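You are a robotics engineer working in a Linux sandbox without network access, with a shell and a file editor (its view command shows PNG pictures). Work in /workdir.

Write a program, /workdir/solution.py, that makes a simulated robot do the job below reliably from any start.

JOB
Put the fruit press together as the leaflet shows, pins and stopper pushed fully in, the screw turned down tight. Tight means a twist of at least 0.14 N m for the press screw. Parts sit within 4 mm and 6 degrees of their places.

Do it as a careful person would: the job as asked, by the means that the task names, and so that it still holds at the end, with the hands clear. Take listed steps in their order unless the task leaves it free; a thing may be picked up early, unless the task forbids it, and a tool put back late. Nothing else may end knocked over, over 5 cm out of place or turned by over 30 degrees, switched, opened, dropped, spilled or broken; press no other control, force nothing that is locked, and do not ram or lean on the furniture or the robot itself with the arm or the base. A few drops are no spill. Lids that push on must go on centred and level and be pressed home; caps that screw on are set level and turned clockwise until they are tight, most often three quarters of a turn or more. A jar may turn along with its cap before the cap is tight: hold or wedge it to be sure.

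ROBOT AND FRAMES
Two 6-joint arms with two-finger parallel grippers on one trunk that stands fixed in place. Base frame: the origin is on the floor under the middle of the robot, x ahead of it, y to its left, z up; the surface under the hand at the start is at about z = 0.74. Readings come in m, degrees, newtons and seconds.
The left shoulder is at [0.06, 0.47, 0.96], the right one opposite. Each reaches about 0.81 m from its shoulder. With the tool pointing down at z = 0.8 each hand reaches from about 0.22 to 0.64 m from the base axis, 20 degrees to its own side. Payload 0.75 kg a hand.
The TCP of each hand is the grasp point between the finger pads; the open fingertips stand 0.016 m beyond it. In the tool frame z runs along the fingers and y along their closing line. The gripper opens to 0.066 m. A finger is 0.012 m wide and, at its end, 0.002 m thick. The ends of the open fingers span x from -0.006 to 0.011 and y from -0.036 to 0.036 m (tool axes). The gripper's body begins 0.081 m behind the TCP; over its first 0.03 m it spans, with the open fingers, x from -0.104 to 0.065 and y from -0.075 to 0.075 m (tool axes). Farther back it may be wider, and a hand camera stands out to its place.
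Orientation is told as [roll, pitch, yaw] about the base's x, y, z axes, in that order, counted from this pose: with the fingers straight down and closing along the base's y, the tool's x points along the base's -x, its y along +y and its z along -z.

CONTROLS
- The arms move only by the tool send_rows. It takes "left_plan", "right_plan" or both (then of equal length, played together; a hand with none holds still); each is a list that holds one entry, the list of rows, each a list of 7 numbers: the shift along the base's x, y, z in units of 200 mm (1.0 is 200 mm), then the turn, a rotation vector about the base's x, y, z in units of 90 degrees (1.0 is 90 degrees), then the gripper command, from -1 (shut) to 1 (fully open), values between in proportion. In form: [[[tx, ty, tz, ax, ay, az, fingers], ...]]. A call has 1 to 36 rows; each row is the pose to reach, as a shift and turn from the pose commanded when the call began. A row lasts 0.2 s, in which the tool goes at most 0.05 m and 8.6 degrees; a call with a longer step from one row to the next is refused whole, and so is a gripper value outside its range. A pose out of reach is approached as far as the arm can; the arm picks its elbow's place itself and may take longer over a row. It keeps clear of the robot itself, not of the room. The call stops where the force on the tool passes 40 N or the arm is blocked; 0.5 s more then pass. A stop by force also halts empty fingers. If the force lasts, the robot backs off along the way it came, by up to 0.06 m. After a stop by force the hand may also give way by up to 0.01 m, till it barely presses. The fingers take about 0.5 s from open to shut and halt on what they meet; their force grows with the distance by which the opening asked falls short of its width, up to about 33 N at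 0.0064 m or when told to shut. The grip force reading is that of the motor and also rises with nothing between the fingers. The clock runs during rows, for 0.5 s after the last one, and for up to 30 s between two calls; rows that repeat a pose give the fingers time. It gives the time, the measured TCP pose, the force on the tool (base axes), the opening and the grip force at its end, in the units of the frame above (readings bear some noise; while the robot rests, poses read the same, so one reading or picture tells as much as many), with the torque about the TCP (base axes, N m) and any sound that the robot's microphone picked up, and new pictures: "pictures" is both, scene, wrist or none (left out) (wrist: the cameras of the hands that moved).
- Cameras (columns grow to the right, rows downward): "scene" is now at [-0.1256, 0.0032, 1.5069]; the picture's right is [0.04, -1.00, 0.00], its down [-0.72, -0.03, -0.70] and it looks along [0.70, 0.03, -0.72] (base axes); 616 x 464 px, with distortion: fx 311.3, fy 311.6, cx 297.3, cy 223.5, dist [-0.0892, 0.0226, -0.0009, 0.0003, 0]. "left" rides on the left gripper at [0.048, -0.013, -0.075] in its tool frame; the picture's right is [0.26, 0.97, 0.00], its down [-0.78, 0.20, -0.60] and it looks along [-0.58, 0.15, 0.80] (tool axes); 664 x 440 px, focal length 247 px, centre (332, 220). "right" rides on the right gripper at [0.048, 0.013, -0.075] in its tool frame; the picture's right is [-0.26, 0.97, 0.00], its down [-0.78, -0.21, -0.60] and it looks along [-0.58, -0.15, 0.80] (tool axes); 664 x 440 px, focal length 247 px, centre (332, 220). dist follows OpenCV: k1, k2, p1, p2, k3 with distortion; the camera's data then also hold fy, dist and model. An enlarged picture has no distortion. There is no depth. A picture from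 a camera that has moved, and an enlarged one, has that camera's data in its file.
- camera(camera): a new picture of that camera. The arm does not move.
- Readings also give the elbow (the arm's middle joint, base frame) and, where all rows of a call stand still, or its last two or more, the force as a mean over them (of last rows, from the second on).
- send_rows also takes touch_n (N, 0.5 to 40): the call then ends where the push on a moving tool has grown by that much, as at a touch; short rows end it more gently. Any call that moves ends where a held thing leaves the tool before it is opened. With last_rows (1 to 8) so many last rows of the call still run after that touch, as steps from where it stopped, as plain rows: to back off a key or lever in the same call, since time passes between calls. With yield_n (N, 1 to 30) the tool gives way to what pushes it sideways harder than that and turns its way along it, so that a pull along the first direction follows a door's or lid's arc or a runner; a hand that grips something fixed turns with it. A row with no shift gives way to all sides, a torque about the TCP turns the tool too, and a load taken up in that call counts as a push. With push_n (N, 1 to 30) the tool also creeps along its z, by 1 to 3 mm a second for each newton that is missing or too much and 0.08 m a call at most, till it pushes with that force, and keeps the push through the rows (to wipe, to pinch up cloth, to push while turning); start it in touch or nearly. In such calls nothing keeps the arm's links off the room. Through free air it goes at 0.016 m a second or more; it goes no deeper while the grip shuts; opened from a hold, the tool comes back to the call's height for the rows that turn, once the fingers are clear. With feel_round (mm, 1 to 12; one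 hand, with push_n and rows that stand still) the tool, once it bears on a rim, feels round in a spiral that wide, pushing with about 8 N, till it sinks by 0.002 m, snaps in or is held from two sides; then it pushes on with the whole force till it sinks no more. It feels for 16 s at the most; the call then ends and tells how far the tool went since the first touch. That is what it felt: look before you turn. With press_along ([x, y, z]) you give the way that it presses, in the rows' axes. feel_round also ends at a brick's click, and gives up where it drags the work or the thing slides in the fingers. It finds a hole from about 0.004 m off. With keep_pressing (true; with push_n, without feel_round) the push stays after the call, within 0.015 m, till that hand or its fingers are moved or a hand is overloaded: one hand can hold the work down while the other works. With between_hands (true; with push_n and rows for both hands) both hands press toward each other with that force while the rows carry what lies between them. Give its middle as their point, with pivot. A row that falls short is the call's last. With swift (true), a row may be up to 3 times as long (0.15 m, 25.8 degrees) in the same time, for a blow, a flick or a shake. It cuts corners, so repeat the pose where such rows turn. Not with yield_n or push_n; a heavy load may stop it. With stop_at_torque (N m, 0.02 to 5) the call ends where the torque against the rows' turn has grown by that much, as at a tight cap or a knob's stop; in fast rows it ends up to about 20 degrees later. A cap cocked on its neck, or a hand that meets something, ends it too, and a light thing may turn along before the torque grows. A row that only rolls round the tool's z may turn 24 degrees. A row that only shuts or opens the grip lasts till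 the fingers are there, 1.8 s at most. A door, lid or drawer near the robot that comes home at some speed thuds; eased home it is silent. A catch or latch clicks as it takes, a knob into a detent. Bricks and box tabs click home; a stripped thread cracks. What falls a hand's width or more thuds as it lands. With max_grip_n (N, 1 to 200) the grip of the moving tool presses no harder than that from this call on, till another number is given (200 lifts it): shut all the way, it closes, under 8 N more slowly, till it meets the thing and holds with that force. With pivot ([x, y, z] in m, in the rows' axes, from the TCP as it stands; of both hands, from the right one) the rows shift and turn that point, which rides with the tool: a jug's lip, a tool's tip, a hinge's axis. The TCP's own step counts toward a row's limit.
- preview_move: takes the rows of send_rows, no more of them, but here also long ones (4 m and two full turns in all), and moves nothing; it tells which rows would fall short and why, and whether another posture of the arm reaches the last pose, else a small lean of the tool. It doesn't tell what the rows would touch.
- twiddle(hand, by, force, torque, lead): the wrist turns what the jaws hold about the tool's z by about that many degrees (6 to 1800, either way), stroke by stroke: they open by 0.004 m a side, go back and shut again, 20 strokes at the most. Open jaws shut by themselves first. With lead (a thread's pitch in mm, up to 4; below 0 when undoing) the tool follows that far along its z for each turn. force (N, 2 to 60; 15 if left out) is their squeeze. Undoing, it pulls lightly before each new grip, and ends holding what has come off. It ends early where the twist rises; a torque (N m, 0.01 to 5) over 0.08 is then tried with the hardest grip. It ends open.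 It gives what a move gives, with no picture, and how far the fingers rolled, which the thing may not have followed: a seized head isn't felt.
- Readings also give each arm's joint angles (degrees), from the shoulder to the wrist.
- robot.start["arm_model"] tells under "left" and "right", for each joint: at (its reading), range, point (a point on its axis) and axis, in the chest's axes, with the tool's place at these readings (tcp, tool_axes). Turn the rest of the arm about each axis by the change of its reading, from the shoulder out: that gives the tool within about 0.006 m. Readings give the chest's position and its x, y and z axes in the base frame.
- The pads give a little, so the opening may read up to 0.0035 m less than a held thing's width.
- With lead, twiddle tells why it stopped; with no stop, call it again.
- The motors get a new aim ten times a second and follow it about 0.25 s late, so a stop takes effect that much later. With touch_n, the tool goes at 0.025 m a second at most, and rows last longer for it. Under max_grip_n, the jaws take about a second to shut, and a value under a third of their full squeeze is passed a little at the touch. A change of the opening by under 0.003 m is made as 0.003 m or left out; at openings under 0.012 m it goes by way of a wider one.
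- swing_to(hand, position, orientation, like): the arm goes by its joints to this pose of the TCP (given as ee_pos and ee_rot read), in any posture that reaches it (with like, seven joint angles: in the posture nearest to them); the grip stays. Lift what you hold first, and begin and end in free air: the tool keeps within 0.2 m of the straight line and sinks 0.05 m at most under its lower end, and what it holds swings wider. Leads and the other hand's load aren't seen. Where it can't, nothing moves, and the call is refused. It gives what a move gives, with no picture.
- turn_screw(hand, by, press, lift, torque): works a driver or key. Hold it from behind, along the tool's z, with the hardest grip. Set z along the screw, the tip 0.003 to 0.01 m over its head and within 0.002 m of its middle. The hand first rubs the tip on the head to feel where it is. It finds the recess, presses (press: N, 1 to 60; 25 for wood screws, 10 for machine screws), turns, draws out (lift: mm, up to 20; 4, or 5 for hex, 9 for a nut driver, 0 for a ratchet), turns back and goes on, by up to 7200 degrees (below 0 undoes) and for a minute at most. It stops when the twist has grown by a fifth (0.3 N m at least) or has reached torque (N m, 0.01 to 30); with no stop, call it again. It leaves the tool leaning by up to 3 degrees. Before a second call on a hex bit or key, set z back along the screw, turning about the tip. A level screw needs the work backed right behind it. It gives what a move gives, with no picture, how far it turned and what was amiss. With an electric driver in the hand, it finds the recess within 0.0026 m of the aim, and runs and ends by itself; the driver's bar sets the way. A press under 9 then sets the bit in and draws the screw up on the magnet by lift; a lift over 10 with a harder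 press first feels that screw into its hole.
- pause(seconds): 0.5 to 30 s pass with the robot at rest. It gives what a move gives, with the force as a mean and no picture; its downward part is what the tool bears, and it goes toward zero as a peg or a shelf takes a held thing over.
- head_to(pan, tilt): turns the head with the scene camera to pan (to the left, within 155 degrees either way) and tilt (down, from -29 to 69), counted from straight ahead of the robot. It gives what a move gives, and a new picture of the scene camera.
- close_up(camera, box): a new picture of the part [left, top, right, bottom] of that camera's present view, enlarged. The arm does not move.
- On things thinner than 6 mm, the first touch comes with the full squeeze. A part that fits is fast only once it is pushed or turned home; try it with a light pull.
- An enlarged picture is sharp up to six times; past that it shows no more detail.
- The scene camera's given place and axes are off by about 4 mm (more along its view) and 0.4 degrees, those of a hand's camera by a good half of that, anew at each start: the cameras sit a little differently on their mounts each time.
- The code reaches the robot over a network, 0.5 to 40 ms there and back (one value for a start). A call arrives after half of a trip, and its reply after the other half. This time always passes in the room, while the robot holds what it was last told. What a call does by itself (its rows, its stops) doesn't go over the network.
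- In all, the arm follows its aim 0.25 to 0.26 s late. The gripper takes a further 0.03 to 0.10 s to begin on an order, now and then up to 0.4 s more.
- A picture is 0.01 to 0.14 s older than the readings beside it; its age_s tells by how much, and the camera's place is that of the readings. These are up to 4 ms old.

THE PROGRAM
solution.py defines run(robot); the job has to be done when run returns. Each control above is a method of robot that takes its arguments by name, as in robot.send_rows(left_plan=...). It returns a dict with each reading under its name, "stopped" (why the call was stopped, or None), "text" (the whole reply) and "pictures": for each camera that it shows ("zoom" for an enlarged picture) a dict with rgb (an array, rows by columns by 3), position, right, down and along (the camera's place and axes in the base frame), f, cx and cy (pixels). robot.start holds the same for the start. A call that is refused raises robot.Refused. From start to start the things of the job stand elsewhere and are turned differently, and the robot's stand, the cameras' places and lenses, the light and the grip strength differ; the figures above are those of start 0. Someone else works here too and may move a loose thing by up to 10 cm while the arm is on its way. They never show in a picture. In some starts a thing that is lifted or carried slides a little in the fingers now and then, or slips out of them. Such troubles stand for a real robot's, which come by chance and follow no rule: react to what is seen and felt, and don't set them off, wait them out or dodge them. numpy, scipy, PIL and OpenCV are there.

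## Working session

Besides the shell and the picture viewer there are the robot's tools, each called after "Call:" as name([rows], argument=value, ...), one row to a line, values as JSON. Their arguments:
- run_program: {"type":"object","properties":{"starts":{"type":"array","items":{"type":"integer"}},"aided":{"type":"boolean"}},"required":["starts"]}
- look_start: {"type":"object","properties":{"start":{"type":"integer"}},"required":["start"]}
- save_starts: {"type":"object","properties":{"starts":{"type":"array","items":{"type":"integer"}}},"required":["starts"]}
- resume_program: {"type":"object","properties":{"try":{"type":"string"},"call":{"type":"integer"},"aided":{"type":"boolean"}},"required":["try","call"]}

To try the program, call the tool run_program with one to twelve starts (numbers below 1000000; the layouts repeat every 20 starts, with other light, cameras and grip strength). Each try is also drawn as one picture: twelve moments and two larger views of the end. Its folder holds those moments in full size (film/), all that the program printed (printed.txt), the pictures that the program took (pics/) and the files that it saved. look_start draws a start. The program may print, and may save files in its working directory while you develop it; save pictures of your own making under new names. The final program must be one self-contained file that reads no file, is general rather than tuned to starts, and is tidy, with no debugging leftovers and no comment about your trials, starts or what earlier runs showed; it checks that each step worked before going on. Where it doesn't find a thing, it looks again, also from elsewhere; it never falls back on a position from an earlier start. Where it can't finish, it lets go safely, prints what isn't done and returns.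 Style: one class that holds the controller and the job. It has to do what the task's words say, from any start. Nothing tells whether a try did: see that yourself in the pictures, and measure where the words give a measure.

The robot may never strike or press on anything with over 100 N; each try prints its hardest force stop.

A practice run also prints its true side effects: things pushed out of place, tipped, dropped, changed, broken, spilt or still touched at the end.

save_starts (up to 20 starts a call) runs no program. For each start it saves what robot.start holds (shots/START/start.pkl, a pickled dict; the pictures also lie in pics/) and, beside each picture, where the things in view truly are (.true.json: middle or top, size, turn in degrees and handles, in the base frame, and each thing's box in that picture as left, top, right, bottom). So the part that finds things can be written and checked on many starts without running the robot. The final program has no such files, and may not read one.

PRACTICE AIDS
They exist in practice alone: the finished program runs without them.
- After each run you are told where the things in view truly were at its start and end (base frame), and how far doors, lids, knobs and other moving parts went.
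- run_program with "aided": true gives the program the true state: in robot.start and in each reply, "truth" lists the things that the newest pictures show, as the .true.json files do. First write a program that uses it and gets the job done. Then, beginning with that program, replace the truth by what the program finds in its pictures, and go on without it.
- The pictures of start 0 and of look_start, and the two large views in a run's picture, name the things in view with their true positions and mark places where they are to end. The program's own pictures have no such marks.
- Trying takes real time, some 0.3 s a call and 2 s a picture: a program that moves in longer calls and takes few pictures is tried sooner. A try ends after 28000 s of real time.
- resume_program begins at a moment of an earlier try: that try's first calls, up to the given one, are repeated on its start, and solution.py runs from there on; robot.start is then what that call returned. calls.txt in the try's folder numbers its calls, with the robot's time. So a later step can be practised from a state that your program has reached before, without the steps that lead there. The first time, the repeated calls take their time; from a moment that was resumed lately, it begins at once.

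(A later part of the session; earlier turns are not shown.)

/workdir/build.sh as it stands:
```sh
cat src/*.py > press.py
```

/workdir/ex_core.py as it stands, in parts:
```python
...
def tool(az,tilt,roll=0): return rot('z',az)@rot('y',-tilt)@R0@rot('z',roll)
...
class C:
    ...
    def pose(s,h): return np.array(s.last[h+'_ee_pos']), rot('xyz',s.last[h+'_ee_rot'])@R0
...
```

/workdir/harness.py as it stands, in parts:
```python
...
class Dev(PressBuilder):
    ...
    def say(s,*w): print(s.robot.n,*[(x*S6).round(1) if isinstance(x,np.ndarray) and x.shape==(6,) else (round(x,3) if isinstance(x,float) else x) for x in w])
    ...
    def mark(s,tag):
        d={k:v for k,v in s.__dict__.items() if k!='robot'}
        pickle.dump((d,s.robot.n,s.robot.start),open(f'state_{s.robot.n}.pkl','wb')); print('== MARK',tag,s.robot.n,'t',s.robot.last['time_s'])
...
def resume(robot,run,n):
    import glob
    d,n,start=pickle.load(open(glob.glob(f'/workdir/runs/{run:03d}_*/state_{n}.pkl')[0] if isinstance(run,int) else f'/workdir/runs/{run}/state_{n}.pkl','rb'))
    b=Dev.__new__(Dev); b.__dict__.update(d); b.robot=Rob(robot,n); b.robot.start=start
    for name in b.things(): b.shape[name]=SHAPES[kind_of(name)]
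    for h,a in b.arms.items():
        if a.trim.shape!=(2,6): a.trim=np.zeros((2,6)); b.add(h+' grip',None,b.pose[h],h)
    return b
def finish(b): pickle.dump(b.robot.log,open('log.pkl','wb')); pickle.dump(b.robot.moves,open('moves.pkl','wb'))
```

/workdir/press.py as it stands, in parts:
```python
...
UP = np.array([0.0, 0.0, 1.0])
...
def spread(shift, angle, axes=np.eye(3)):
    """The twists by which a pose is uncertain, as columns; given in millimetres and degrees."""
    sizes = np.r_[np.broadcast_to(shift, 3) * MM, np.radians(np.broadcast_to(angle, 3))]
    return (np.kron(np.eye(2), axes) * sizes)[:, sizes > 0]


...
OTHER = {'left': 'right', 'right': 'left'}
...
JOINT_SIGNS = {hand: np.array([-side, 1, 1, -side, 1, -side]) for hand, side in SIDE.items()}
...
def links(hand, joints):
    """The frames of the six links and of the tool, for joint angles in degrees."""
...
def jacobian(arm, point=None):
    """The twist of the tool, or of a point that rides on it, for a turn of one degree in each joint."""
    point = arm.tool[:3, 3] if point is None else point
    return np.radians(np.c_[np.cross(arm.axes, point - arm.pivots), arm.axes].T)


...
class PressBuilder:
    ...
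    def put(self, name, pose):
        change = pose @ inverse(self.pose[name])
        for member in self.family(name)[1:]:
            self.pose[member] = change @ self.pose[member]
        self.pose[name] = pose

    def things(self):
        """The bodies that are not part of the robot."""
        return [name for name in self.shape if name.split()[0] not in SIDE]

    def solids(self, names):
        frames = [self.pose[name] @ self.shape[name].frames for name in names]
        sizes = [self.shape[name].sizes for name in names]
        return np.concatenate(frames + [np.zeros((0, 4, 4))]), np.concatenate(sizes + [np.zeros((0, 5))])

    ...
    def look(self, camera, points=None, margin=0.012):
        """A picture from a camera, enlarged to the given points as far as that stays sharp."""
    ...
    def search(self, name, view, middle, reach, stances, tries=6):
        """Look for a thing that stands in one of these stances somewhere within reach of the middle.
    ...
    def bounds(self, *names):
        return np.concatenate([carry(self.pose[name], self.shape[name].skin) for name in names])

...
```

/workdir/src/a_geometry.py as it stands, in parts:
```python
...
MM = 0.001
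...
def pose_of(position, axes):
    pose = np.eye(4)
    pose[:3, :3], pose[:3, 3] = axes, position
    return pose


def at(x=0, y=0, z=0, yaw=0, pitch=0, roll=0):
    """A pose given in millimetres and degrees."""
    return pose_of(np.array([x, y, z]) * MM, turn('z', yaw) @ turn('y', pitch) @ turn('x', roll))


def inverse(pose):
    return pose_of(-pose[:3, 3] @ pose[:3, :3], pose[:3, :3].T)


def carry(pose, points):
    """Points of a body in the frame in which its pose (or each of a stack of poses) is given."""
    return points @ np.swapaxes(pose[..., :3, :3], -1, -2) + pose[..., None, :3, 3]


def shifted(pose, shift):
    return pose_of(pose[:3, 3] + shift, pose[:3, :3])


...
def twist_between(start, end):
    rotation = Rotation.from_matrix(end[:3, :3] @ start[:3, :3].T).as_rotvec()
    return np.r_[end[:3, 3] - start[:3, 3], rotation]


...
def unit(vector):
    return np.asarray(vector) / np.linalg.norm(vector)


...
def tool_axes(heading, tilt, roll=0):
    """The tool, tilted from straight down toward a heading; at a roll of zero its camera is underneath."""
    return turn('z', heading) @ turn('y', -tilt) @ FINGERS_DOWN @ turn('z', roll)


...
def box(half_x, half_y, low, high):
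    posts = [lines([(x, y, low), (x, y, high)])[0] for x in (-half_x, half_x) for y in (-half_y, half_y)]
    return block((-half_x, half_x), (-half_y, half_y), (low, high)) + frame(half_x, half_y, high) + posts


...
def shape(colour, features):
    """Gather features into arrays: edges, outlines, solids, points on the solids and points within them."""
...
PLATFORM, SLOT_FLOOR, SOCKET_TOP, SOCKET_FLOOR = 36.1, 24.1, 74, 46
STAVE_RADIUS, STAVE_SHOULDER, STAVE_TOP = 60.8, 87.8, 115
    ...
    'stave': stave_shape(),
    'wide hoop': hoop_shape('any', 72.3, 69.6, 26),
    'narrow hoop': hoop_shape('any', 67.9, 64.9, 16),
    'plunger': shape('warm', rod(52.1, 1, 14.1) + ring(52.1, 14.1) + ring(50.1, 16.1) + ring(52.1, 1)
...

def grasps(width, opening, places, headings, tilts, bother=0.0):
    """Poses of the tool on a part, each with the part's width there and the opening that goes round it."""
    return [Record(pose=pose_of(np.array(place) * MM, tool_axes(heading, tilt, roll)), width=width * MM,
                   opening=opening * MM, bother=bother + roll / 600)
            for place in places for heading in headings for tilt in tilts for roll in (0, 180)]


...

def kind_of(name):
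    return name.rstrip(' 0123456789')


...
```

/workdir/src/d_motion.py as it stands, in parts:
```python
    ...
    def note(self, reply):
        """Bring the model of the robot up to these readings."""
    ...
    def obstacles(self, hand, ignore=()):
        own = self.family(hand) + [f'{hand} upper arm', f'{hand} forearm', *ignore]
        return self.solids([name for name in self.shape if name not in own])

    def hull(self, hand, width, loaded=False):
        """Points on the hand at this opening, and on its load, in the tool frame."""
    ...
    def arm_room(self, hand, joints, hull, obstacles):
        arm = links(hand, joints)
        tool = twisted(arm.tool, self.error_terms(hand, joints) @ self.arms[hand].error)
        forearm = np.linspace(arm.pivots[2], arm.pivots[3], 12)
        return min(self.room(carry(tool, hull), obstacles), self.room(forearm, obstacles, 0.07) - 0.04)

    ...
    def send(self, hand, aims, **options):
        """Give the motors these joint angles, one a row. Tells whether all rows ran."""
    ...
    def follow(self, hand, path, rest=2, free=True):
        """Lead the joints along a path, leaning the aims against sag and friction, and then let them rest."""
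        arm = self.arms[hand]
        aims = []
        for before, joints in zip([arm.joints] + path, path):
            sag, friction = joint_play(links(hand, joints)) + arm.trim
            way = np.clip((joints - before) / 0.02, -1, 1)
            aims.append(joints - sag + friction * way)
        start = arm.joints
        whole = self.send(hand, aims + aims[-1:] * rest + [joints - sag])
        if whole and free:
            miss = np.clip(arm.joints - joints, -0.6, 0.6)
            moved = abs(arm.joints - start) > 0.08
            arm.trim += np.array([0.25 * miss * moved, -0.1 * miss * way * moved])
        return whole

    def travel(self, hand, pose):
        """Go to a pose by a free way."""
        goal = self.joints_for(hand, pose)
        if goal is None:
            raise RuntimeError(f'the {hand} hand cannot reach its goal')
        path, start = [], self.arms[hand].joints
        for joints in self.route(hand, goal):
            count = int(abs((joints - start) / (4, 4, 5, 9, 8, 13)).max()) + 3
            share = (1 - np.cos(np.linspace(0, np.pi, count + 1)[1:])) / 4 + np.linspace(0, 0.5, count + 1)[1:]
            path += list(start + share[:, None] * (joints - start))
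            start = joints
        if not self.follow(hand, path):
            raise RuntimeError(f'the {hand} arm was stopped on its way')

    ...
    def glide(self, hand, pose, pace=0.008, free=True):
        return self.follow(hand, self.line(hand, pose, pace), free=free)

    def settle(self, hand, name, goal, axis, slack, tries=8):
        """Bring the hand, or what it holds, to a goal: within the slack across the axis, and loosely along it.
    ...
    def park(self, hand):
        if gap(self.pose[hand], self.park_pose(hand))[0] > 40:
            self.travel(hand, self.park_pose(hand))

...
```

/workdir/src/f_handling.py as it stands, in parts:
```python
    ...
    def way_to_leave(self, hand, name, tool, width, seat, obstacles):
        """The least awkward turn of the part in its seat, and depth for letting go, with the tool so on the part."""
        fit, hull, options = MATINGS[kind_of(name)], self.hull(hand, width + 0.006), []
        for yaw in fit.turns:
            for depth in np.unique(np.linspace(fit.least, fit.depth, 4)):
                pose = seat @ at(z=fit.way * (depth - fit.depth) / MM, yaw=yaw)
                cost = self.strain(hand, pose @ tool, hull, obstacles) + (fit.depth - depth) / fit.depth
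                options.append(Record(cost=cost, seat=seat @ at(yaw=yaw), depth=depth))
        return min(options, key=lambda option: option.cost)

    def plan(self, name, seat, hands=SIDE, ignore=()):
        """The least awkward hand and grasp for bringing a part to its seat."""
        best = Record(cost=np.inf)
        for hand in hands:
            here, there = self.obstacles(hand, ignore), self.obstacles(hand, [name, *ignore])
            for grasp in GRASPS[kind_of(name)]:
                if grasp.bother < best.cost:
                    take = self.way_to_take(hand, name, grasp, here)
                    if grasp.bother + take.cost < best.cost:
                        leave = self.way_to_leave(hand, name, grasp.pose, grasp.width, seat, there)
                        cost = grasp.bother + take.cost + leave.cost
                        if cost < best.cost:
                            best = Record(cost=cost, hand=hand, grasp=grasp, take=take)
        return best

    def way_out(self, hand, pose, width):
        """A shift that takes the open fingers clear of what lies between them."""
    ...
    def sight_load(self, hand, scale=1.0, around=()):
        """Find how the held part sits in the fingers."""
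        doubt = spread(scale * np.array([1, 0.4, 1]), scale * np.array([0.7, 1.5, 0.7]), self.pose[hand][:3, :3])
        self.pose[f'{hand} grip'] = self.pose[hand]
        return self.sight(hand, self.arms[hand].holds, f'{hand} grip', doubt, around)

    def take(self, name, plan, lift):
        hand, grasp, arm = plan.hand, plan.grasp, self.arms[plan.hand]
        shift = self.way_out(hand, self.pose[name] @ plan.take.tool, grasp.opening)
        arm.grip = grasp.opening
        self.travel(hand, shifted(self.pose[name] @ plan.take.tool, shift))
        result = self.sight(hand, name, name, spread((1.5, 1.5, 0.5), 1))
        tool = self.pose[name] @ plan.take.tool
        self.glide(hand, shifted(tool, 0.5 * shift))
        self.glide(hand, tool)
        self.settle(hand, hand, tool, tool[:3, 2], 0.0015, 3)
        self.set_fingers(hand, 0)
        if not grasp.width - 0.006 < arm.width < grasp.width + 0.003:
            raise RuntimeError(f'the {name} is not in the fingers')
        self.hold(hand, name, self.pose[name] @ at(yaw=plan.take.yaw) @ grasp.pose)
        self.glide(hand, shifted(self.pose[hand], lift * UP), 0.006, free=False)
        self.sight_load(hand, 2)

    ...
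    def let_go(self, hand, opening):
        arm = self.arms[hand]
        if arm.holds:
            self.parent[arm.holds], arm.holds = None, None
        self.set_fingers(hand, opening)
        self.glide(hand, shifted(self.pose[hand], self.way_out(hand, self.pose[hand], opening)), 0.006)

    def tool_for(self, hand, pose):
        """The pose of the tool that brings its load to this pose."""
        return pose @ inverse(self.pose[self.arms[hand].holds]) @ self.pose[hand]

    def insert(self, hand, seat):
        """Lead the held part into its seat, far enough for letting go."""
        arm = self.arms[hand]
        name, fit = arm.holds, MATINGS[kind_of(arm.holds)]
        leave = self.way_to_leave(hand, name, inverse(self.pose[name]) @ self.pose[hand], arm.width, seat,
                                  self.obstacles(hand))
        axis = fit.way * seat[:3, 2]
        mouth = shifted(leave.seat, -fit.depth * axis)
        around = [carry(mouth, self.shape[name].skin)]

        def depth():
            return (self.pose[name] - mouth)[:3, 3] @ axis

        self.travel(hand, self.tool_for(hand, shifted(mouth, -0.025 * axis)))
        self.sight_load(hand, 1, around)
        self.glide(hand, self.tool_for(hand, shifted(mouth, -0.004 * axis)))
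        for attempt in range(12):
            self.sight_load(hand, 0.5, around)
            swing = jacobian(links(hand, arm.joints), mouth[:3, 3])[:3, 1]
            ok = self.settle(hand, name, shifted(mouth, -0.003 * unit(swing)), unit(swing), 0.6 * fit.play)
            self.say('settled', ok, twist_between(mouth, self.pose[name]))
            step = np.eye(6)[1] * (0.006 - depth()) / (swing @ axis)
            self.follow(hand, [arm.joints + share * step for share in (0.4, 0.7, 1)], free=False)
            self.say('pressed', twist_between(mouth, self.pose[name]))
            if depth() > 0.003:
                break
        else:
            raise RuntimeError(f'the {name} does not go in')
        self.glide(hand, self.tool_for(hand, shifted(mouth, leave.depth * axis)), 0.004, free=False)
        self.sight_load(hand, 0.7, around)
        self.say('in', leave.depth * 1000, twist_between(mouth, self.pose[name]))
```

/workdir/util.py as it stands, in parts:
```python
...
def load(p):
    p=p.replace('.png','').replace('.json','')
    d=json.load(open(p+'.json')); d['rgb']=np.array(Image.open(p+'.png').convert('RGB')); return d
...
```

```bash
cd /workdir && cat > p4.py <<'EOF'
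import pickle,re,sys
from press import *
np.set_printoptions(precision=2,suppress=True,linewidth=200)
L=pickle.load(open('/workdir/runs/011_start0/log.pkl','rb'))
R=np.concatenate([r for t,r in pickle.load(open('runs/011_start0/prec.pkl','rb'))]); T=sum([[t]*len(r) for t,r in pickle.load(open('runs/011_start0/prec.pkl','rb'))],[])
g=lambda t,k: np.array(eval(re.search(k+r': (\[.*?\])',t).group(1)))
K=np.array([160,170,300,42,70,14.])
for (n,k,t),r,tag in list(zip(L[-len(R):],R,T))[:66]:
    q=np.delete(g(t,'left_joint angles'),2)*JOINT_SIGNS['left']; w=np.r_[g(t,'left_ft_force'),g(t,'left_ft_torque')]
    d=np.degrees(np.degrees(jacobian(links('left',q)).T@w)/K)
    print(tag[:6],'lag',r[[0,1,2,4]],'torque',d[[0,1,2,4]],'aim err',(r-d)[[0,1,2,4]],re.search('time_s: (.*)',t).group(1))
EOF
python p4.py
```

```text
pre lag [-0.04 -0.02  0.21 -0.42] torque [-0.35 -0.18 -0.55 -1.63] aim err [0.31 0.16 0.76 1.22] 78.5
tiny lag [-0.02 -0.03  0.21 -0.42] torque [-0.47 -0.19 -0.41 -1.15] aim err [0.45 0.16 0.62 0.73] 79.4
tiny lag [-0.03 -0.03  0.2  -0.42] torque [-0.06 -0.06 -0.34 -0.98] aim err [0.03 0.03 0.54 0.56] 80.3
tiny lag [-0.03 -0.04  0.17 -0.3 ] torque [0.08 0.4  0.15 0.06] aim err [-0.1  -0.43  0.02 -0.36] 81.5
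tiny lag [-0.03 -0.05  0.07 -0.07] torque [0.11 0.47 0.41 0.92] aim err [-0.14 -0.52 -0.34 -0.99] 82.4
tiny lag [-0.09 -0.07  0.05 -0.11] torque [-0.04  0.54  0.41  0.85] aim err [-0.05 -0.61 -0.35 -0.95] 83.3
tiny lag [-0.11 -0.08  0.01 -0.09] torque [-0.03 -0.13 -0.23 -0.62] aim err [-0.07  0.05  0.24  0.53] 84.2
tiny lag [-0.13 -0.08 -0.01 -0.09] torque [-0.07 -0.16 -0.19 -0.47] aim err [-0.06  0.08  0.18  0.38] 85.1
tiny lag [-0.14 -0.09 -0.02 -0.08] torque [-0.2  -0.01 -0.15 -0.49] aim err [ 0.06 -0.08  0.13  0.41] 86.1
tiny lag [-0.16 -0.09 -0.04 -0.08] torque [-0.19  0.06 -0.09 -0.35] aim err [ 0.03 -0.15  0.05  0.26] 87.0
tiny lag [-0.18 -0.1  -0.06 -0.08] torque [-0.07 -0.   -0.09 -0.29] aim err [-0.11 -0.1   0.03  0.21] 87.9
tiny lag [-0.1  -0.12 -0.1  -0.08] torque [-0.1   0.24  0.06 -0.01] aim err [-0.01 -0.35 -0.16 -0.07] 88.8
tiny lag [-0.12 -0.13 -0.11 -0.07] torque [-0.22  0.14 -0.   -0.16] aim err [ 0.1  -0.27 -0.11  0.08] 89.7
tiny lag [-0.13 -0.14 -0.12 -0.16] torque [ 0.02  0.33  0.09 -0.07] aim err [-0.15 -0.47 -0.2  -0.09] 90.7
tiny lag [-0.14 -0.15 -0.14 -0.1 ] torque [-0.1   0.17  0.12  0.13] aim err [-0.04 -0.32 -0.26 -0.22] 91.6
small lag [-0.22 -0.15 -0.24 -0.06] torque [-0.17  0.29  0.12  0.  ] aim err [-0.05 -0.45 -0.37 -0.06] 92.5
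small lag [-0.31 -0.13 -0.35 -0.  ] torque [-0.26 -0.26 -0.36 -0.97] aim err [-0.04  0.13  0.    0.97] 93.4
small lag [-0.25 -0.13 -0.17 -0.08] torque [-0.33 -0.33 -0.53 -1.42] aim err [0.07 0.2  0.36 1.34] 94.3
small lag [-0.3  -0.13  0.01 -0.33] torque [-0.2  -0.46 -0.55 -1.35] aim err [-0.1   0.32  0.56  1.02] 95.2
small lag [-0.37 -0.13 -0.07 -0.21] torque [ 0.02  0.17 -0.06 -0.47] aim err [-0.39 -0.3  -0.01  0.27] 96.2
small lag [-0.36 -0.17  0.08 -0.26] torque [-0.12 -0.4  -0.54 -1.43] aim err [-0.24  0.22  0.62  1.17] 97.1
small lag [-0.34 -0.16  0.01 -0.21] torque [-0.28 -0.2  -0.36 -0.95] aim err [-0.06  0.04  0.36  0.75] 98.0
small lag [-0.25 -0.2   0.22 -0.37] torque [-0.04  0.3   0.09 -0.08] aim err [-0.21 -0.5   0.14 -0.29] 98.9
small lag [-0.31 -0.21  0.15 -0.37] torque [-0.23  0.21 -0.18 -0.84] aim err [-0.08 -0.42  0.33  0.47] 99.8
small lag [-0.39 -0.21  0.08 -0.31] torque [-0.12 -0.06 -0.26 -0.89] aim err [-0.27 -0.15  0.34  0.58] 100.8
small lag [-0.44 -0.22  0.05 -0.33] torque [-0.18 -0.27 -0.42 -1.19] aim err [-0.26  0.05  0.48  0.86] 101.7
small lag [-0.29 -0.23  0.3  -0.38] torque [-0.09  0.08 -0.12 -0.51] aim err [-0.2  -0.31  0.42  0.12] 102.6
small lag [-0.35 -0.23  0.23 -0.4 ] torque [ 0.01 -0.17 -0.4  -1.1 ] aim err [-0.36 -0.06  0.63  0.7 ] 103.5
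small lag [-0.27 -0.22  0.33 -0.44] torque [0.08 0.5  0.33 0.52] aim err [-0.35 -0.73 -0.   -0.97] 104.5
mid lag [-0.27 -0.24 -0.16 -0.03] torque [-0.22 -0.03 -0.15 -0.52] aim err [-0.05 -0.21 -0.01  0.49] 105.4
mid lag [-0.35 -0.25 -0.56  0.27] torque [-0.11 -0.21 -0.27 -0.81] aim err [-0.24 -0.05 -0.29  1.08] 106.3
mid lag [-0.3  -0.24 -0.48  0.19] torque [-0.13 -0.45 -0.47 -1.16] aim err [-0.17  0.21 -0.02  1.35] 107.2
mid lag [-0.33 -0.26 -0.4   0.12] torque [-0.36 -0.35 -0.41 -1.11] aim err [0.03 0.09 0.01 1.23] 108.1
mid lag [-0.26 -0.26 -0.37  0.04] torque [-0.26 -0.27 -0.42 -1.23] aim err [0.   0.   0.05 1.27] 109.1
mid lag [-0.3  -0.29 -0.31 -0.03] torque [-0.16 -0.42 -0.47 -1.19] aim err [-0.15  0.13  0.16  1.16] 110.0
mid lag [-0.35 -0.31 -0.31  0.02] torque [-0.04 -0.31 -0.41 -1.08] aim err [-0.31 -0.    0.1   1.1 ] 110.9
mid lag [-0.37 -0.28 -0.09  0.02] torque [-0.44 -0.27 -0.46 -1.22] aim err [ 0.07 -0.01  0.37  1.24] 111.8
mid lag [-0.3  -0.3  -0.28  0.03] torque [-0.05  0.05  0.02 -0.12] aim err [-0.25 -0.35 -0.3   0.15] 112.7
mid lag [-0.31 -0.28 -0.42  0.05] torque [-0.19 -0.41 -0.43 -1.08] aim err [-0.12  0.13  0.02  1.13] 113.7
mid lag [-0.35 -0.31 -0.27  0.02] torque [-0.21 -0.22 -0.36 -0.89] aim err [-0.14 -0.09  0.08  0.91] 114.6
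mid lag [-0.34 -0.3  -0.35 -0.11] torque [-0.16 -0.32 -0.29 -0.76] aim err [-0.17  0.01 -0.06  0.66] 115.5
mid ba lag [ 0.06 -0.3   0.05 -0.11] torque [0.13 0.37 0.19 0.26] aim err [-0.07 -0.67 -0.14 -0.37] 116.4
mid ba lag [-0.13 -0.29  0.43 -0.11] torque [0.3  0.48 0.34 0.71] aim err [-0.43 -0.78  0.09 -0.82] 117.3
mid ba lag [ 0.08 -0.31  0.34  0.06] torque [0.01 0.4  0.35 0.94] aim err [ 0.07 -0.71 -0.01 -0.88] 118.3
mid ba lag [-0.08 -0.33  0.41  0.06] torque [0.15 0.49 0.47 1.09] aim err [-0.22 -0.82 -0.06 -1.03] 119.2
mid ba lag [ 0.13 -0.33  0.59  0.07] torque [0.09 0.61 0.51 1.22] aim err [ 0.04 -0.94  0.08 -1.15] 120.1
mid ba lag [ 0.02 -0.33  0.17  0.05] torque [0.14 0.12 0.1  0.28] aim err [-0.12 -0.46  0.06 -0.23] 121.0
mid ba lag [ 0.04 -0.31  0.42 -0.01] torque [0.06 0.25 0.12 0.34] aim err [-0.02 -0.56  0.3  -0.35] 121.9
mid ba lag [ 0.01 -0.31  0.31  0.04] torque [0.33 0.39 0.42 0.96] aim err [-0.32 -0.69 -0.11 -0.92] 122.9
mid ba lag [ 0.08 -0.3   0.31 -0.05] torque [0.12 0.39 0.48 1.29] aim err [-0.04 -0.69 -0.18 -1.35] 123.8
mid ba lag [ 0.07 -0.32  0.33  0.01] torque [0.32 0.38 0.44 1.21] aim err [-0.25 -0.7  -0.12 -1.2 ] 124.7
mid ba lag [ 0.02 -0.32  0.15 -0.03] torque [0.33 0.47 0.5  1.3 ] aim err [-0.3  -0.8  -0.36 -1.33] 125.6
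mid ba lag [-0.1  -0.33  0.13  0.1 ] torque [0.23 0.66 0.61 1.36] aim err [-0.34 -1.   -0.48 -1.26] 126.5
mid ba lag [-0.14 -0.33  0.13  0.12] torque [-0.05  0.21  0.19  0.54] aim err [-0.09 -0.54 -0.06 -0.42] 128.9
mid ba lag [ 0.01 -0.31 -0.26  0.24] torque [0.01 0.55 0.61 1.44] aim err [ 0.   -0.86 -0.86 -1.2 ] 131.2
mid ba lag [ 0.02 -0.31 -0.08  0.12] torque [0.25 0.59 0.54 1.21] aim err [-0.23 -0.9  -0.62 -1.09] 133.5
mid ba lag [-0.02 -0.32 -0.08 -0.18] torque [ 0.14 -0.23 -0.3  -0.83] aim err [-0.15 -0.09  0.22  0.64] 135.8
mid ba lag [-0.06 -0.32  0.1  -0.04] torque [-0.19 -0.04 -0.16 -0.4 ] aim err [ 0.13 -0.28  0.26  0.35] 138.1
mid ba lag [ 0.02 -0.31  0.17  0.01] torque [0.26 0.42 0.34 0.79] aim err [-0.24 -0.73 -0.17 -0.79] 140.5
mid ba lag [ 0.02 -0.31 -0.29  0.47] torque [0.35 0.42 0.55 1.45] aim err [-0.33 -0.74 -0.84 -0.98] 142.8
mid ba lag [ 0.02 -0.29 -0.09  0.43] torque [0.39 0.48 0.54 1.35] aim err [-0.37 -0.78 -0.63 -0.92] 145.1
mid ba lag [ 0.01 -0.29 -0.24  0.45] torque [0.08 0.59 0.53 1.2 ] aim err [-0.07 -0.89 -0.77 -0.75] 147.4
mid ba lag [-0.03 -0.29 -0.38  0.43] torque [0.44 0.48 0.53 1.42] aim err [-0.47 -0.76 -0.91 -0.98] 149.8
mid ba lag [-0.03 -0.33  0.24 -0.34] torque [0.09 0.23 0.07 0.04] aim err [-0.12 -0.55  0.17 -0.38] 152.1
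mid ba lag [-0.07 -0.28 -0.46  0.6 ] torque [0.43 0.49 0.62 1.64] aim err [-0.5  -0.77 -1.08 -1.04] 154.4
hold 8 lag [-0.27 -0.31 -0.3   0.04] torque [-0.32 -0.24 -0.39 -1.07] aim err [ 0.05 -0.06  0.09  1.11] 156.7
```

```bash
cd /workdir && python - <<'EOF'
s=open('src/a_geometry.py').read()
a=s.index('def grasps('); b=s.index('def kind_of(')
s=s[:a]+'''def grasps(width, opening, place, headings, tilts, bother=0.0, reach=0):
    """Poses of the tool on a part; the place lies so far beyond the tool's point, toward the fingertips."""
    return [Record(pose=pose_of(np.array(place) * MM, tool_axes(heading, tilt, roll)) @ at(-reach / 3, 0, -reach),
                   width=width * MM, opening=opening * MM, bother=bother + roll / 600)
            for heading in headings for tilt in tilts for roll in (0, 180)]


SLANTS = range(10, 71, 10)
GRASPS = {
    'stave': grasps(8.5, 26, (-2.5, 0, 108), (90, -90), SLANTS) + grasps(8.5, 26, (-2.5, 0, 112), (90, -90), SLANTS, 0.5)
    + grasps(38.8, 52, (-4, 0, 104), (0,), range(40, 81, 10), 0.2)
    + grasps(38.8, 52, (-4, 0, 107), (0,), range(40, 81, 10), 0.5, 5)
    + grasps(38.8, 52, (-4, 0, 110), (0,), range(40, 81, 10), 1, 9),
    'wide hoop': grasps(2.7, 26, (71, 0, 22), (90, -90), SLANTS[:4], reach=10),
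    'narrow hoop': grasps(3, 26, (66.4, 0, 12.5), (90, -90), SLANTS[:4], reach=10),
    'plunger': grasps(30, 56, (0, 0, 124), (0,), SLANTS),
    'cap': grasps(39.2, 60, (0, 0, 13), (0,), SLANTS, reach=7),
    'yoke': grasps(36, 56, (0, 0, 212), (35, -35, 145, -145), range(50, 91, 10)),
}


def mating(depth, least, play, turns=(0,), way=-1, lead=0):
    """How a part goes into its place along its own z.

    The depth of its seat and the least depth for letting go count from where it has little play; before that
    it may have to be led in over some way.
    """
    return Record(depth=depth * MM, least=least * MM, play=play * MM, turns=turns, way=way, lead=lead * MM)


ROUND = range(0, 360, 15)
MATINGS = {
    'stave': mating(PLATFORM - SLOT_FLOOR, 4, 0.75),
    'wide hoop': mating(SLOT_FLOOR + STAVE_SHOULDER - PLATFORM, -3, 1.5, ROUND, lead=STAVE_TOP - STAVE_SHOULDER),
    'narrow hoop': mating(STAVE_TOP - STAVE_SHOULDER, 3, 1.5, ROUND),
    'plunger': mating(SLOT_FLOOR + STAVE_TOP - PLATFORM, 80, 1.5, ROUND),
    'cap': mating(16, 12, 1.2, ROUND),
    'yoke': mating(SOCKET_TOP - SOCKET_FLOOR, 27, 0.75, (0, 180)),
}


'''+s[b:]
open('src/a_geometry.py','w').write(s)

s=open('src/d_motion.py').read()
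old=s[s.index("        start = arm.joints\n        whole"):s.index("    def travel(")]
s=s.replace(old,'''        whole = self.send(hand, aims + aims[-1:] * rest + [joints - sag])
        if whole and free and len(path) > 2:
            arm.trim[0] += 0.1 * np.clip(arm.joints - joints, -0.6, 0.6)
        return whole

''')
open('src/d_motion.py','w').write(s)

s=open('src/f_handling.py').read()
a=s.index('    def insert(')
s=s[:a]+'''    def insert(self, hand, seat):
        """Lead the held part into its seat, far enough for letting go."""
        arm = self.arms[hand]
        name, fit = arm.holds, MATINGS[kind_of(arm.holds)]
        leave = self.way_to_leave(hand, name, inverse(self.pose[name]) @ self.pose[hand], arm.width, seat,
                                  self.obstacles(hand))
        self.say('leave', leave.cost, leave.depth)
        axis = fit.way * seat[:3, 2]
        mouth = shifted(leave.seat, -fit.depth * axis)
        around = [carry(mouth, self.shape[name].skin)]

        def depth():
            return (self.pose[name] - mouth)[:3, 3] @ axis

        self.travel(hand, self.tool_for(hand, shifted(mouth, -(fit.lead + 0.025) * axis)))
        self.sight_load(hand, 1, around)
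        self.glide(hand, self.tool_for(hand, shifted(mouth, -0.005 * axis)))
        for attempt in range(12):
            self.sight_load(hand, 0.5, around)
            swing = jacobian(links(hand, arm.joints), mouth[:3, 3])[:3, 1]
            ok = self.settle(hand, name, shifted(mouth, -0.003 * unit(swing)), unit(swing), 0.8 * fit.play)
            self.say('settled', ok, twist_between(mouth, self.pose[name]))
            for beyond in (0.006, 0.01, 0.015):
                step = np.eye(6)[1] * (beyond - depth()) / (swing @ axis)
                self.follow(hand, [arm.joints + share * step for share in (0.4, 0.7, 1)], free=False)
                self.say('pressed', twist_between(mouth, self.pose[name]))
                if depth() > 0.003:
                    break
            if depth() > 0.003:
                break
            self.glide(hand, self.tool_for(hand, shifted(mouth, -0.004 * axis)), free=False)
        else:
            raise RuntimeError(f'the {name} does not go in')
        if leave.depth > depth() + 0.001:
            self.glide(hand, self.tool_for(hand, shifted(mouth, leave.depth * axis)), 0.004, free=False)
        self.sight_load(hand, 0.7, around)
        self.say('in', leave.depth * 1000, twist_between(mouth, self.pose[name]))
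'''
s=s.replace("for depth in np.unique(np.linspace(fit.least, fit.depth, 4)):","for depth in np.unique(np.minimum(fit.least + np.array([0, 3, 6, 12, 24]) * MM, fit.depth)):")
s=s.replace("+ (fit.depth - depth) / fit.depth","+ min(fit.depth - depth, fit.least + 0.024 - depth) / 0.012")
open('src/f_handling.py','w').write(s)
s=open('harness.py').read()
s=s.replace("    return b\ndef finish","        a.trim[1]=0\n    return b\ndef finish")
open('harness.py','w').write(s)
EOF
sh build.sh
cat > p1.py <<'EOF'
from harness import *
class R: start=None; Refused=Exception
b=resume(R,14,376)
t=time.time()
B=b.pose['base']
for name,seat in (('wide hoop',B@at(z=PLATFORM)),('narrow hoop',B@at(z=SLOT_FLOOR+STAVE_SHOULDER)),('plunger',B@at(z=PLATFORM)),('cap',B@at(z=PLATFORM+135-16)),('yoke',B@at(z=SOCKET_FLOOR,yaw=90))):
    plan=b.plan(name,seat)
    if plan.cost<1e9:
        l=b.way_to_leave(plan.hand,name,plan.grasp.pose,plan.grasp.width,seat,b.obstacles(plan.hand,[name]))
        print(name,plan.hand,plan.cost,plan.take.cost,l.cost,l.depth,(l.seat@plan.grasp.pose)[:3,2],(l.seat@plan.grasp.pose)[:3,3]-B[:3,3],plan.grasp.bother,time.time()-t)
    else: print(name,'none')
    b.parent[name]=None; b.put(name,seat)
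EOF
python p1.py
```

```text
wide hoop left 17.05313381852326 0.0 16.75313381852326 -0.003 [ 0.33  0.09 -0.94] [-0.02  0.07  0.07] 0.3 2.5838167667388916
narrow hoop left 2.949564387670411 0.11007306142012196 2.8394913262502888 0.003 [ 0.5  -0.   -0.87] [-0.    0.07  0.13] 0.0 4.629876375198364
plunger left 0.0 0.0 0.0 0.10300000000000001 [ 0.32 -0.56 -0.77] [0.   0.   0.16] 0.0 5.069360733032227
cap none
yoke none
```

```bash
cd /workdir && python - <<'EOF'
s=open('src/f_handling.py').read()
s=s.replace('''        for hand in hands:
            here, there = self.obstacles(hand, ignore), self.obstacles(hand, [name, *ignore])
''','''        for hand in hands:
            here, there = (self.solids([thing for thing in self.things() if thing not in left_out])
                           for left_out in (ignore, [name, *ignore]))
''')
s=s.replace('''        shift = self.way_out(hand, self.pose[name] @ plan.take.tool, grasp.opening)
''','''        self.park(OTHER[hand])
        shift = self.way_out(hand, self.pose[name] @ plan.take.tool, grasp.opening)
''')
open('src/f_handling.py','w').write(s)
EOF
sh build.sh; sed -i 's/b.obstacles(plan.hand,\[name\])/b.solids([x for x in b.things() if x!=name])/' p1.py; python p1.py
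cat > solution.py <<'EOF'
import sys; sys.path.insert(0,'/workdir')
from harness import *
def run(robot):
    b=resume(robot,14,376); B=b.pose['base']
    try:
        name='wide hoop'; seat=B@at(z=PLATFORM)
        plan=b.plan(name,seat); h=plan.hand
        b.take(name,plan,0.03); b.mark('held')
        mouth=B@at(z=SLOT_FLOOR+STAVE_SHOULDER)
        leave=b.way_to_leave(h,name,inverse(b.pose[name])@b.pose[h],.003,seat,b.obstacles(h))
        m=shifted(leave.seat,.0758*UP); around=[carry(m,b.shape[name].skin)]
        b.travel(h,b.tool_for(h,shifted(m,.045*UP))); b.sight_load(h,1,around)
        b.glide(h,b.tool_for(h,shifted(m,.032*UP))); b.sight_load(h,1,around); b.mark('above')
        b.glide(h,b.tool_for(h,shifted(m,.008*UP))); b.sight_load(h,1,around)
        b.settle(h,name,shifted(m,.005*UP),UP,.001); b.say(twist_between(m,b.pose[name]))
        b.glide(h,b.tool_for(h,shifted(m,-.004*UP)),.003); b.sight_load(h,1,around); b.say(twist_between(m,b.pose[name]))
        b.let_go(h,.013); b.park(h); b.look('scene',b.bounds('base','stave 0'))
    except Exception: traceback.print_exc(limit=-2); b.mark('fail')
    finish(b)
EOF
```

```text
wide hoop left 17.05313381852326 0.0 16.75313381852326 -0.003 [ 0.33  0.09 -0.94] [-0.02  0.07  0.07] 0.3 2.5626068115234375
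narrow hoop left 2.949564387670411 0.11007306142012196 2.8394913262502888 0.003 [ 0.5  -0.   -0.87] [-0.    0.07  0.13] 0.0 4.786055088043213
plunger left 0.0 0.0 0.0 0.10300000000000001 [ 0.32 -0.56 -0.77] [0.   0.   0.16] 0.0 5.216670989990234
cap right 1.264538123938445 1.030668673047093 0.23386945089135192 0.016 [ 0.54  0.54 -0.64] [-0.   -0.    0.17] 0.0 7.396975517272949
yoke none
```

Call:
resume_program(try="014_start0", call=376)

```text
start 0: the program ran to its end; ended at 556 s after 10 calls; force stops 0; side effects: pr hoop low is still touched; picture: runs/015_start0/film.png
truly, at the start (base frame, m): basket stave middle [0.6, 0.441, 0.801], turned -90.0 degrees; basket stave middle [0.6, 0.377, 0.801], turned -90.0 degrees; basket stave middle [0.6, 0.313, 0.801], turned -90.0 degrees; basket stave middle [0.6, 0.249, 0.801], turned -90.0 degrees; basket stave middle [0.66, 0.441, 0.801], turned -90.0 degrees; basket stave middle [0.66, 0.377, 0.801], turned -90.0 degrees; basket stave middle [0.66, 0.313, 0.801], turned -90.0 degrees; basket stave middle [0.66, 0.249, 0.801], turned -90.0 degrees; wide black hoop middle [0.382, 0.277, 0.753], turned -82.0 degrees; narrow bright hoop middle [0.384, 0.468, 0.748], turned -107.0 degrees; press plunger middle [0.36, -0.065, 0.807], turned -67.0 degrees; thrust cap middle [0.468, -0.287, 0.75], turned -117.0 degrees; press yoke middle [0.565, -0.385, 0.856], turned 0.0 degrees; yoke pin middle [0.601, -0.213, 0.761], turned -90.0 degrees; yoke pin middle [0.601, -0.255, 0.761], turned -90.0 degrees; spout stopper middle [0.601, -0.297, 0.761], turned -90.0 degrees
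truly, at the end (base frame, m): basket stave middle [0.529, 0.074, 0.821], turned 68.0 degrees; basket stave middle [0.562, -0.006, 0.821], turned 157.0 degrees; basket stave middle [0.608, -0.006, 0.821], turned -158.0 degrees; basket stave middle [0.609, 0.106, 0.821], turned -22.0 degrees; basket stave middle [0.524, -0.014, 0.783], turned -146.0 degrees; basket stave middle [0.65, 0.077, 0.822], turned -67.0 degrees; basket stave middle [0.561, 0.106, 0.821], turned 23.0 degrees; basket stave middle [0.642, 0.027, 0.821], turned -112.0 degrees; wide black hoop middle [0.384, 0.278, 0.778], turned -83.0 degrees; narrow bright hoop middle [0.384, 0.468, 0.748], turned -107.0 degrees; press plunger middle [0.36, -0.065, 0.807], turned -67.0 degrees; thrust cap middle [0.468, -0.287, 0.75], turned -117.0 degrees; press yoke middle [0.565, -0.385, 0.856], turned 0.0 degrees; yoke pin middle [0.601, -0.213, 0.761], turned -90.0 degrees; yoke pin middle [0.601, -0.255, 0.761], turned -90.0 degrees; spout stopper middle [0.601, -0.297, 0.761], turned -90.0 degrees
379   sight wide hoop all 0.86 part 0.85/434 hand [ 0.2  0.9 -0.1 -0.1 -0.2  0. ] part [-0.2 -0.   0.  -0.  -0.1  0. ] w 26.0
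386   sight wide hoop all 0.87 part 0.89/361 hand [ 0.3  0.1  0.2 -0.1  0.  -0.1] part [ 1.4 -0.2 -1.2 -0.2 -1.5  0.1] w 2.4
== MARK held 386 t 555.8
Traceback (most recent call last):
  File "solution.py", line 12, in run
    b.travel(h,b.tool_for(h,shifted(m,.045*UP))); b.sight_load(h,1,around)
    ~~~~~~~~^^^^^^^^^^^^^^^^^^^^^^^^^^^^^^^^^^^^
  File "/workdir/press.py", line 949, in travel
    raise RuntimeError(f'the {hand} hand cannot reach its goal')
RuntimeError: the left hand cannot reach its goal
== MARK fail 386 t 555.8
```

```bash
cd /workdir && cat > p2.py <<'EOF'
from harness import *
class R: start=None; Refused=Exception
b=resume(R,14,376)
M=pickle.load(open('runs/015_start0/moves.pkl','rb'))
m=M[0]; h='left'; ob=b.obstacles(h); hull=b.hull(h,.026)
print(m['q0'])
for q in m['path']: print(q, links(h,q).tool[:3,3], round(1e3*b.arm_room(h,q,hull,ob)))
print(m['q'])
EOF
python p2.py; head -c 1500 runs/015_start0/calls.txt | tail -5; tail -12 runs/015_start0/calls.txt | cut -c1-200
```

```text
[-39.4   47.83  47.45  -9.21  67.8   31.68]
[-39.4   46.78  47.45  -9.21  67.8   31.68] [0.52 0.05 0.91] 17
[-39.4   45.28  47.45  -9.21  67.8   31.68] [0.52 0.05 0.93] 30
[-39.4   44.23  47.45  -9.21  67.8   31.68] [0.52 0.05 0.94] 30
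[-38.39  43.51  49.9   -9.93  66.88  26.79] [0.52 0.06 0.93] 30
[-37.08  42.58  53.06 -10.86  65.7   20.48] [0.53 0.08 0.93] 28
[-35.5   41.46  56.87 -11.98  64.26  12.85] [0.53 0.09 0.92] 21
[-33.69  40.18  61.26 -13.27  62.61   4.09] [0.53 0.11 0.9 ] 19
[-31.68  38.76  66.11 -14.69  60.79  -5.59] [0.53 0.13 0.89] 22
[-29.55  37.24  71.27 -16.21  58.85 -15.9 ] [0.52 0.15 0.88] 30
[-27.35  35.68  76.59 -17.78  56.85 -26.54] [0.52 0.18 0.87] 30
[-25.14  34.12  81.91 -19.34  54.85 -37.17] [0.51 0.2  0.85] 30
[-23.01  32.61  87.07 -20.86  52.92 -47.48] [0.5  0.22 0.84] 30
[-21.    31.18  91.92 -22.28  51.1  -57.16] [0.49 0.24 0.83] 30
[-19.19  29.9   96.31 -23.58  49.45 -65.93] [0.48 0.26 0.82] 30
[-17.61  28.78 100.12 -24.7   48.01 -73.56] [0.47 0.27 0.82] 30
[-16.3   27.85 103.28 -25.63  46.83 -79.87] [0.46 0.29 0.81] 30
[-15.29  27.13 105.73 -26.35  45.91 -84.76] [0.45 0.3  0.81] 28
[-15.23  27.37 105.45 -26.49  46.13 -84.72]
74 141.1 s camera
75 141.2 s close_up
76 143.4 s send_rows
77 145.1 s send_rows
78 146.4 s s375 539.4 s camera
376 539.5 s close_up
377 546.8 s send_rows
378 546.8 s camera
379 546.9 s close_up
380 549.1 s send_rows
381 550.9 s send_rows
382 552.2 s send_rows
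383 553.5 s send_rows
384 555.8 s send_rows
385 555.9 s camera
386 555.9 s close_up
```

View /workdir/runs/015_start0/film.png

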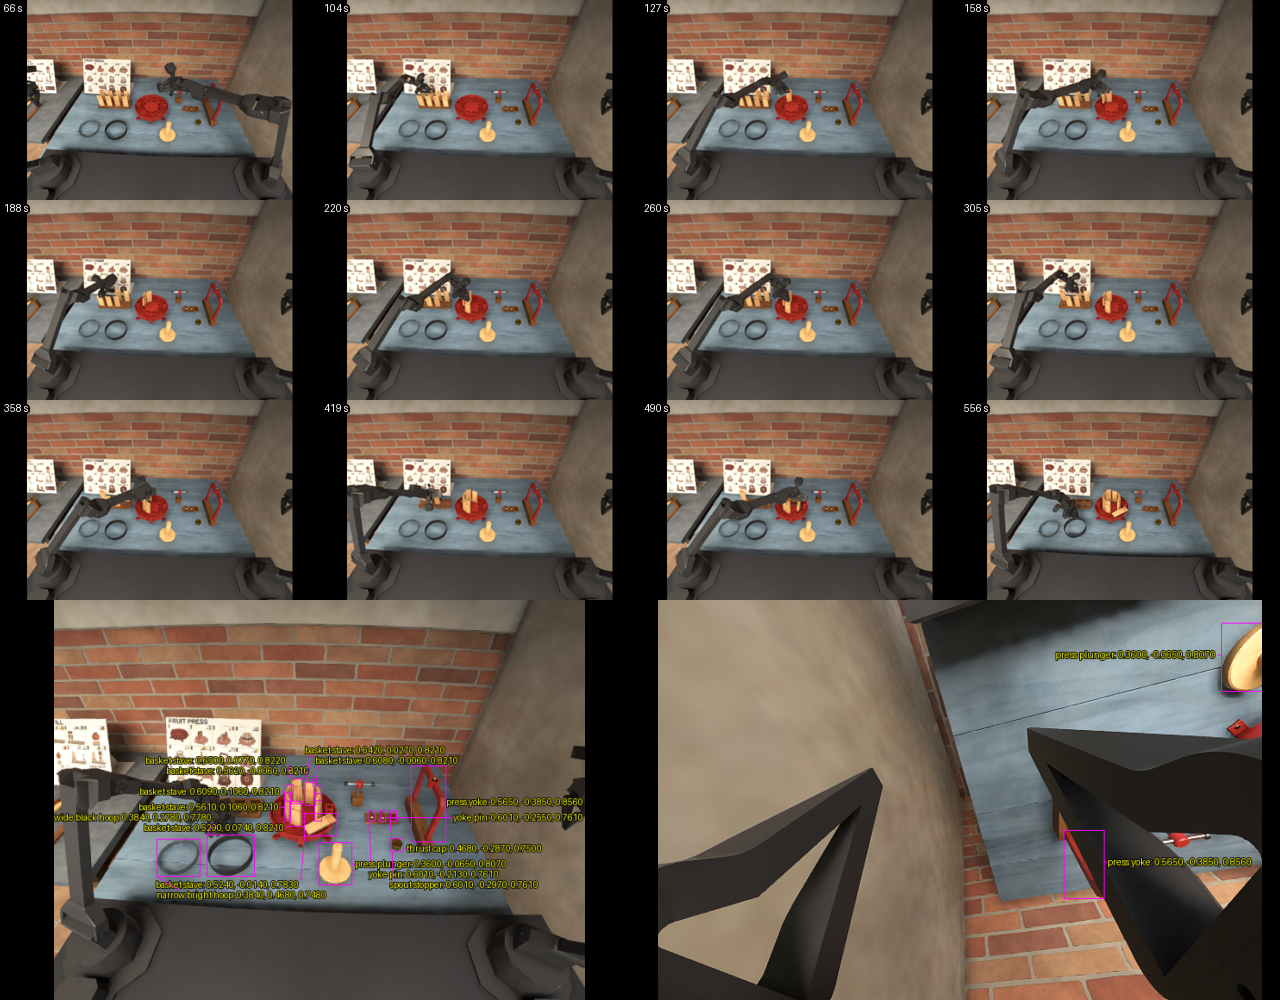

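```bash
cd /workdir && cp solution.py tmp/hoop1.py && cat > solution.py <<'EOF'
import sys; sys.path.insert(0,'/workdir')
from harness import *
def run(robot):
    b=resume(robot,14,376); B=b.pose['base']
    print(b.arms['left'].joints); b.note(robot.start); print(b.arms['left'].joints)
    v=b.look('scene',b.bounds('base','stave 0')); b.fit([v],{'stave 4':spread(1,1)})
EOF
```

```text
(no output)
```

Call:
resume_program(try="014_start0", call=376)

```text
start 0: the program ran to its end; ended at 540 s after 1 calls; force stops 0; side effects: none; picture: runs/016_start0/film.png
truly, at the start (base frame, m): basket stave middle [0.6, 0.441, 0.801], turned -90.0 degrees; basket stave middle [0.6, 0.377, 0.801], turned -90.0 degrees; basket stave middle [0.6, 0.313, 0.801], turned -90.0 degrees; basket stave middle [0.6, 0.249, 0.801], turned -90.0 degrees; basket stave middle [0.66, 0.441, 0.801], turned -90.0 degrees; basket stave middle [0.66, 0.377, 0.801], turned -90.0 degrees; basket stave middle [0.66, 0.313, 0.801], turned -90.0 degrees; basket stave middle [0.66, 0.249, 0.801], turned -90.0 degrees; wide black hoop middle [0.382, 0.277, 0.753], turned -82.0 degrees; narrow bright hoop middle [0.384, 0.468, 0.748], turned -107.0 degrees; press plunger middle [0.36, -0.065, 0.807], turned -67.0 degrees; thrust cap middle [0.468, -0.287, 0.75], turned -117.0 degrees; press yoke middle [0.565, -0.385, 0.856], turned 0.0 degrees; yoke pin middle [0.601, -0.213, 0.761], turned -90.0 degrees; yoke pin middle [0.601, -0.255, 0.761], turned -90.0 degrees; spout stopper middle [0.601, -0.297, 0.761], turned -90.0 degrees
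truly, at the end (base frame, m): basket stave middle [0.529, 0.074, 0.821], turned 68.0 degrees; basket stave middle [0.562, -0.006, 0.821], turned 157.0 degrees; basket stave middle [0.608, -0.006, 0.821], turned -158.0 degrees; basket stave middle [0.609, 0.106, 0.821], turned -22.0 degrees; basket stave middle [0.524, -0.014, 0.783], turned -146.0 degrees; basket stave middle [0.65, 0.077, 0.822], turned -67.0 degrees; basket stave middle [0.561, 0.106, 0.821], turned 23.0 degrees; basket stave middle [0.642, 0.027, 0.821], turned -112.0 degrees; wide black hoop middle [0.382, 0.277, 0.753], turned -82.0 degrees; narrow bright hoop middle [0.384, 0.468, 0.748], turned -107.0 degrees; press plunger middle [0.36, -0.065, 0.807], turned -67.0 degrees; thrust cap middle [0.468, -0.287, 0.75], turned -117.0 degrees; press yoke middle [0.565, -0.385, 0.856], turned 0.0 degrees; yoke pin middle [0.601, -0.213, 0.761], turned -90.0 degrees; yoke pin middle [0.601, -0.255, 0.761], turned -90.0 degrees; spout stopper middle [0.601, -0.297, 0.761], turned -90.0 degrees
[-39.4   47.83  47.45  -9.21  67.8   31.68]
[-39.4   47.73  47.86  -9.31  67.57  31.76]
```

Call:
resume_program(try="014_start0", call=375)

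```text
start 0: the program ran to its end; ended at 542 s after 1 calls; force stops 0; side effects: none; picture: runs/017_start0/film.png
truly, at the start (base frame, m): basket stave middle [0.6, 0.441, 0.801], turned -90.0 degrees; basket stave middle [0.6, 0.377, 0.801], turned -90.0 degrees; basket stave middle [0.6, 0.313, 0.801], turned -90.0 degrees; basket stave middle [0.6, 0.249, 0.801], turned -90.0 degrees; basket stave middle [0.66, 0.441, 0.801], turned -90.0 degrees; basket stave middle [0.66, 0.377, 0.801], turned -90.0 degrees; basket stave middle [0.66, 0.313, 0.801], turned -90.0 degrees; basket stave middle [0.66, 0.249, 0.801], turned -90.0 degrees; wide black hoop middle [0.382, 0.277, 0.753], turned -82.0 degrees; narrow bright hoop middle [0.384, 0.468, 0.748], turned -107.0 degrees; press plunger middle [0.36, -0.065, 0.807], turned -67.0 degrees; thrust cap middle [0.468, -0.287, 0.75], turned -117.0 degrees; press yoke middle [0.565, -0.385, 0.856], turned 0.0 degrees; yoke pin middle [0.601, -0.213, 0.761], turned -90.0 degrees; yoke pin middle [0.601, -0.255, 0.761], turned -90.0 degrees; spout stopper middle [0.601, -0.297, 0.761], turned -90.0 degrees
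truly, at the end (base frame, m): basket stave middle [0.529, 0.074, 0.821], turned 68.0 degrees; basket stave middle [0.577, -0.022, 0.824], turned 161.0 degrees; basket stave middle [0.609, -0.006, 0.822], turned -157.0 degrees; basket stave middle [0.609, 0.106, 0.821], turned -22.0 degrees; basket stave middle [0.512, -0.005, 0.782], turned -147.0 degrees; basket stave middle [0.642, 0.073, 0.821], turned -67.0 degrees; basket stave middle [0.53, 0.147, 0.802], turned -63.0 degrees; basket stave middle [0.641, 0.026, 0.821], turned -113.0 degrees; wide black hoop middle [0.382, 0.277, 0.753], turned -82.0 degrees; narrow bright hoop middle [0.384, 0.468, 0.748], turned -107.0 degrees; press plunger middle [0.36, -0.065, 0.807], turned -67.0 degrees; thrust cap middle [0.468, -0.287, 0.75], turned -117.0 degrees; press yoke middle [0.565, -0.385, 0.856], turned 0.0 degrees; yoke pin middle [0.601, -0.213, 0.761], turned -90.0 degrees; yoke pin middle [0.601, -0.255, 0.761], turned -90.0 degrees; spout stopper middle [0.601, -0.297, 0.761], turned -90.0 degrees
[-39.4   47.83  47.45  -9.21  67.8   31.68]
[-39.35  47.71  47.73  -9.39  67.62  31.82]
```

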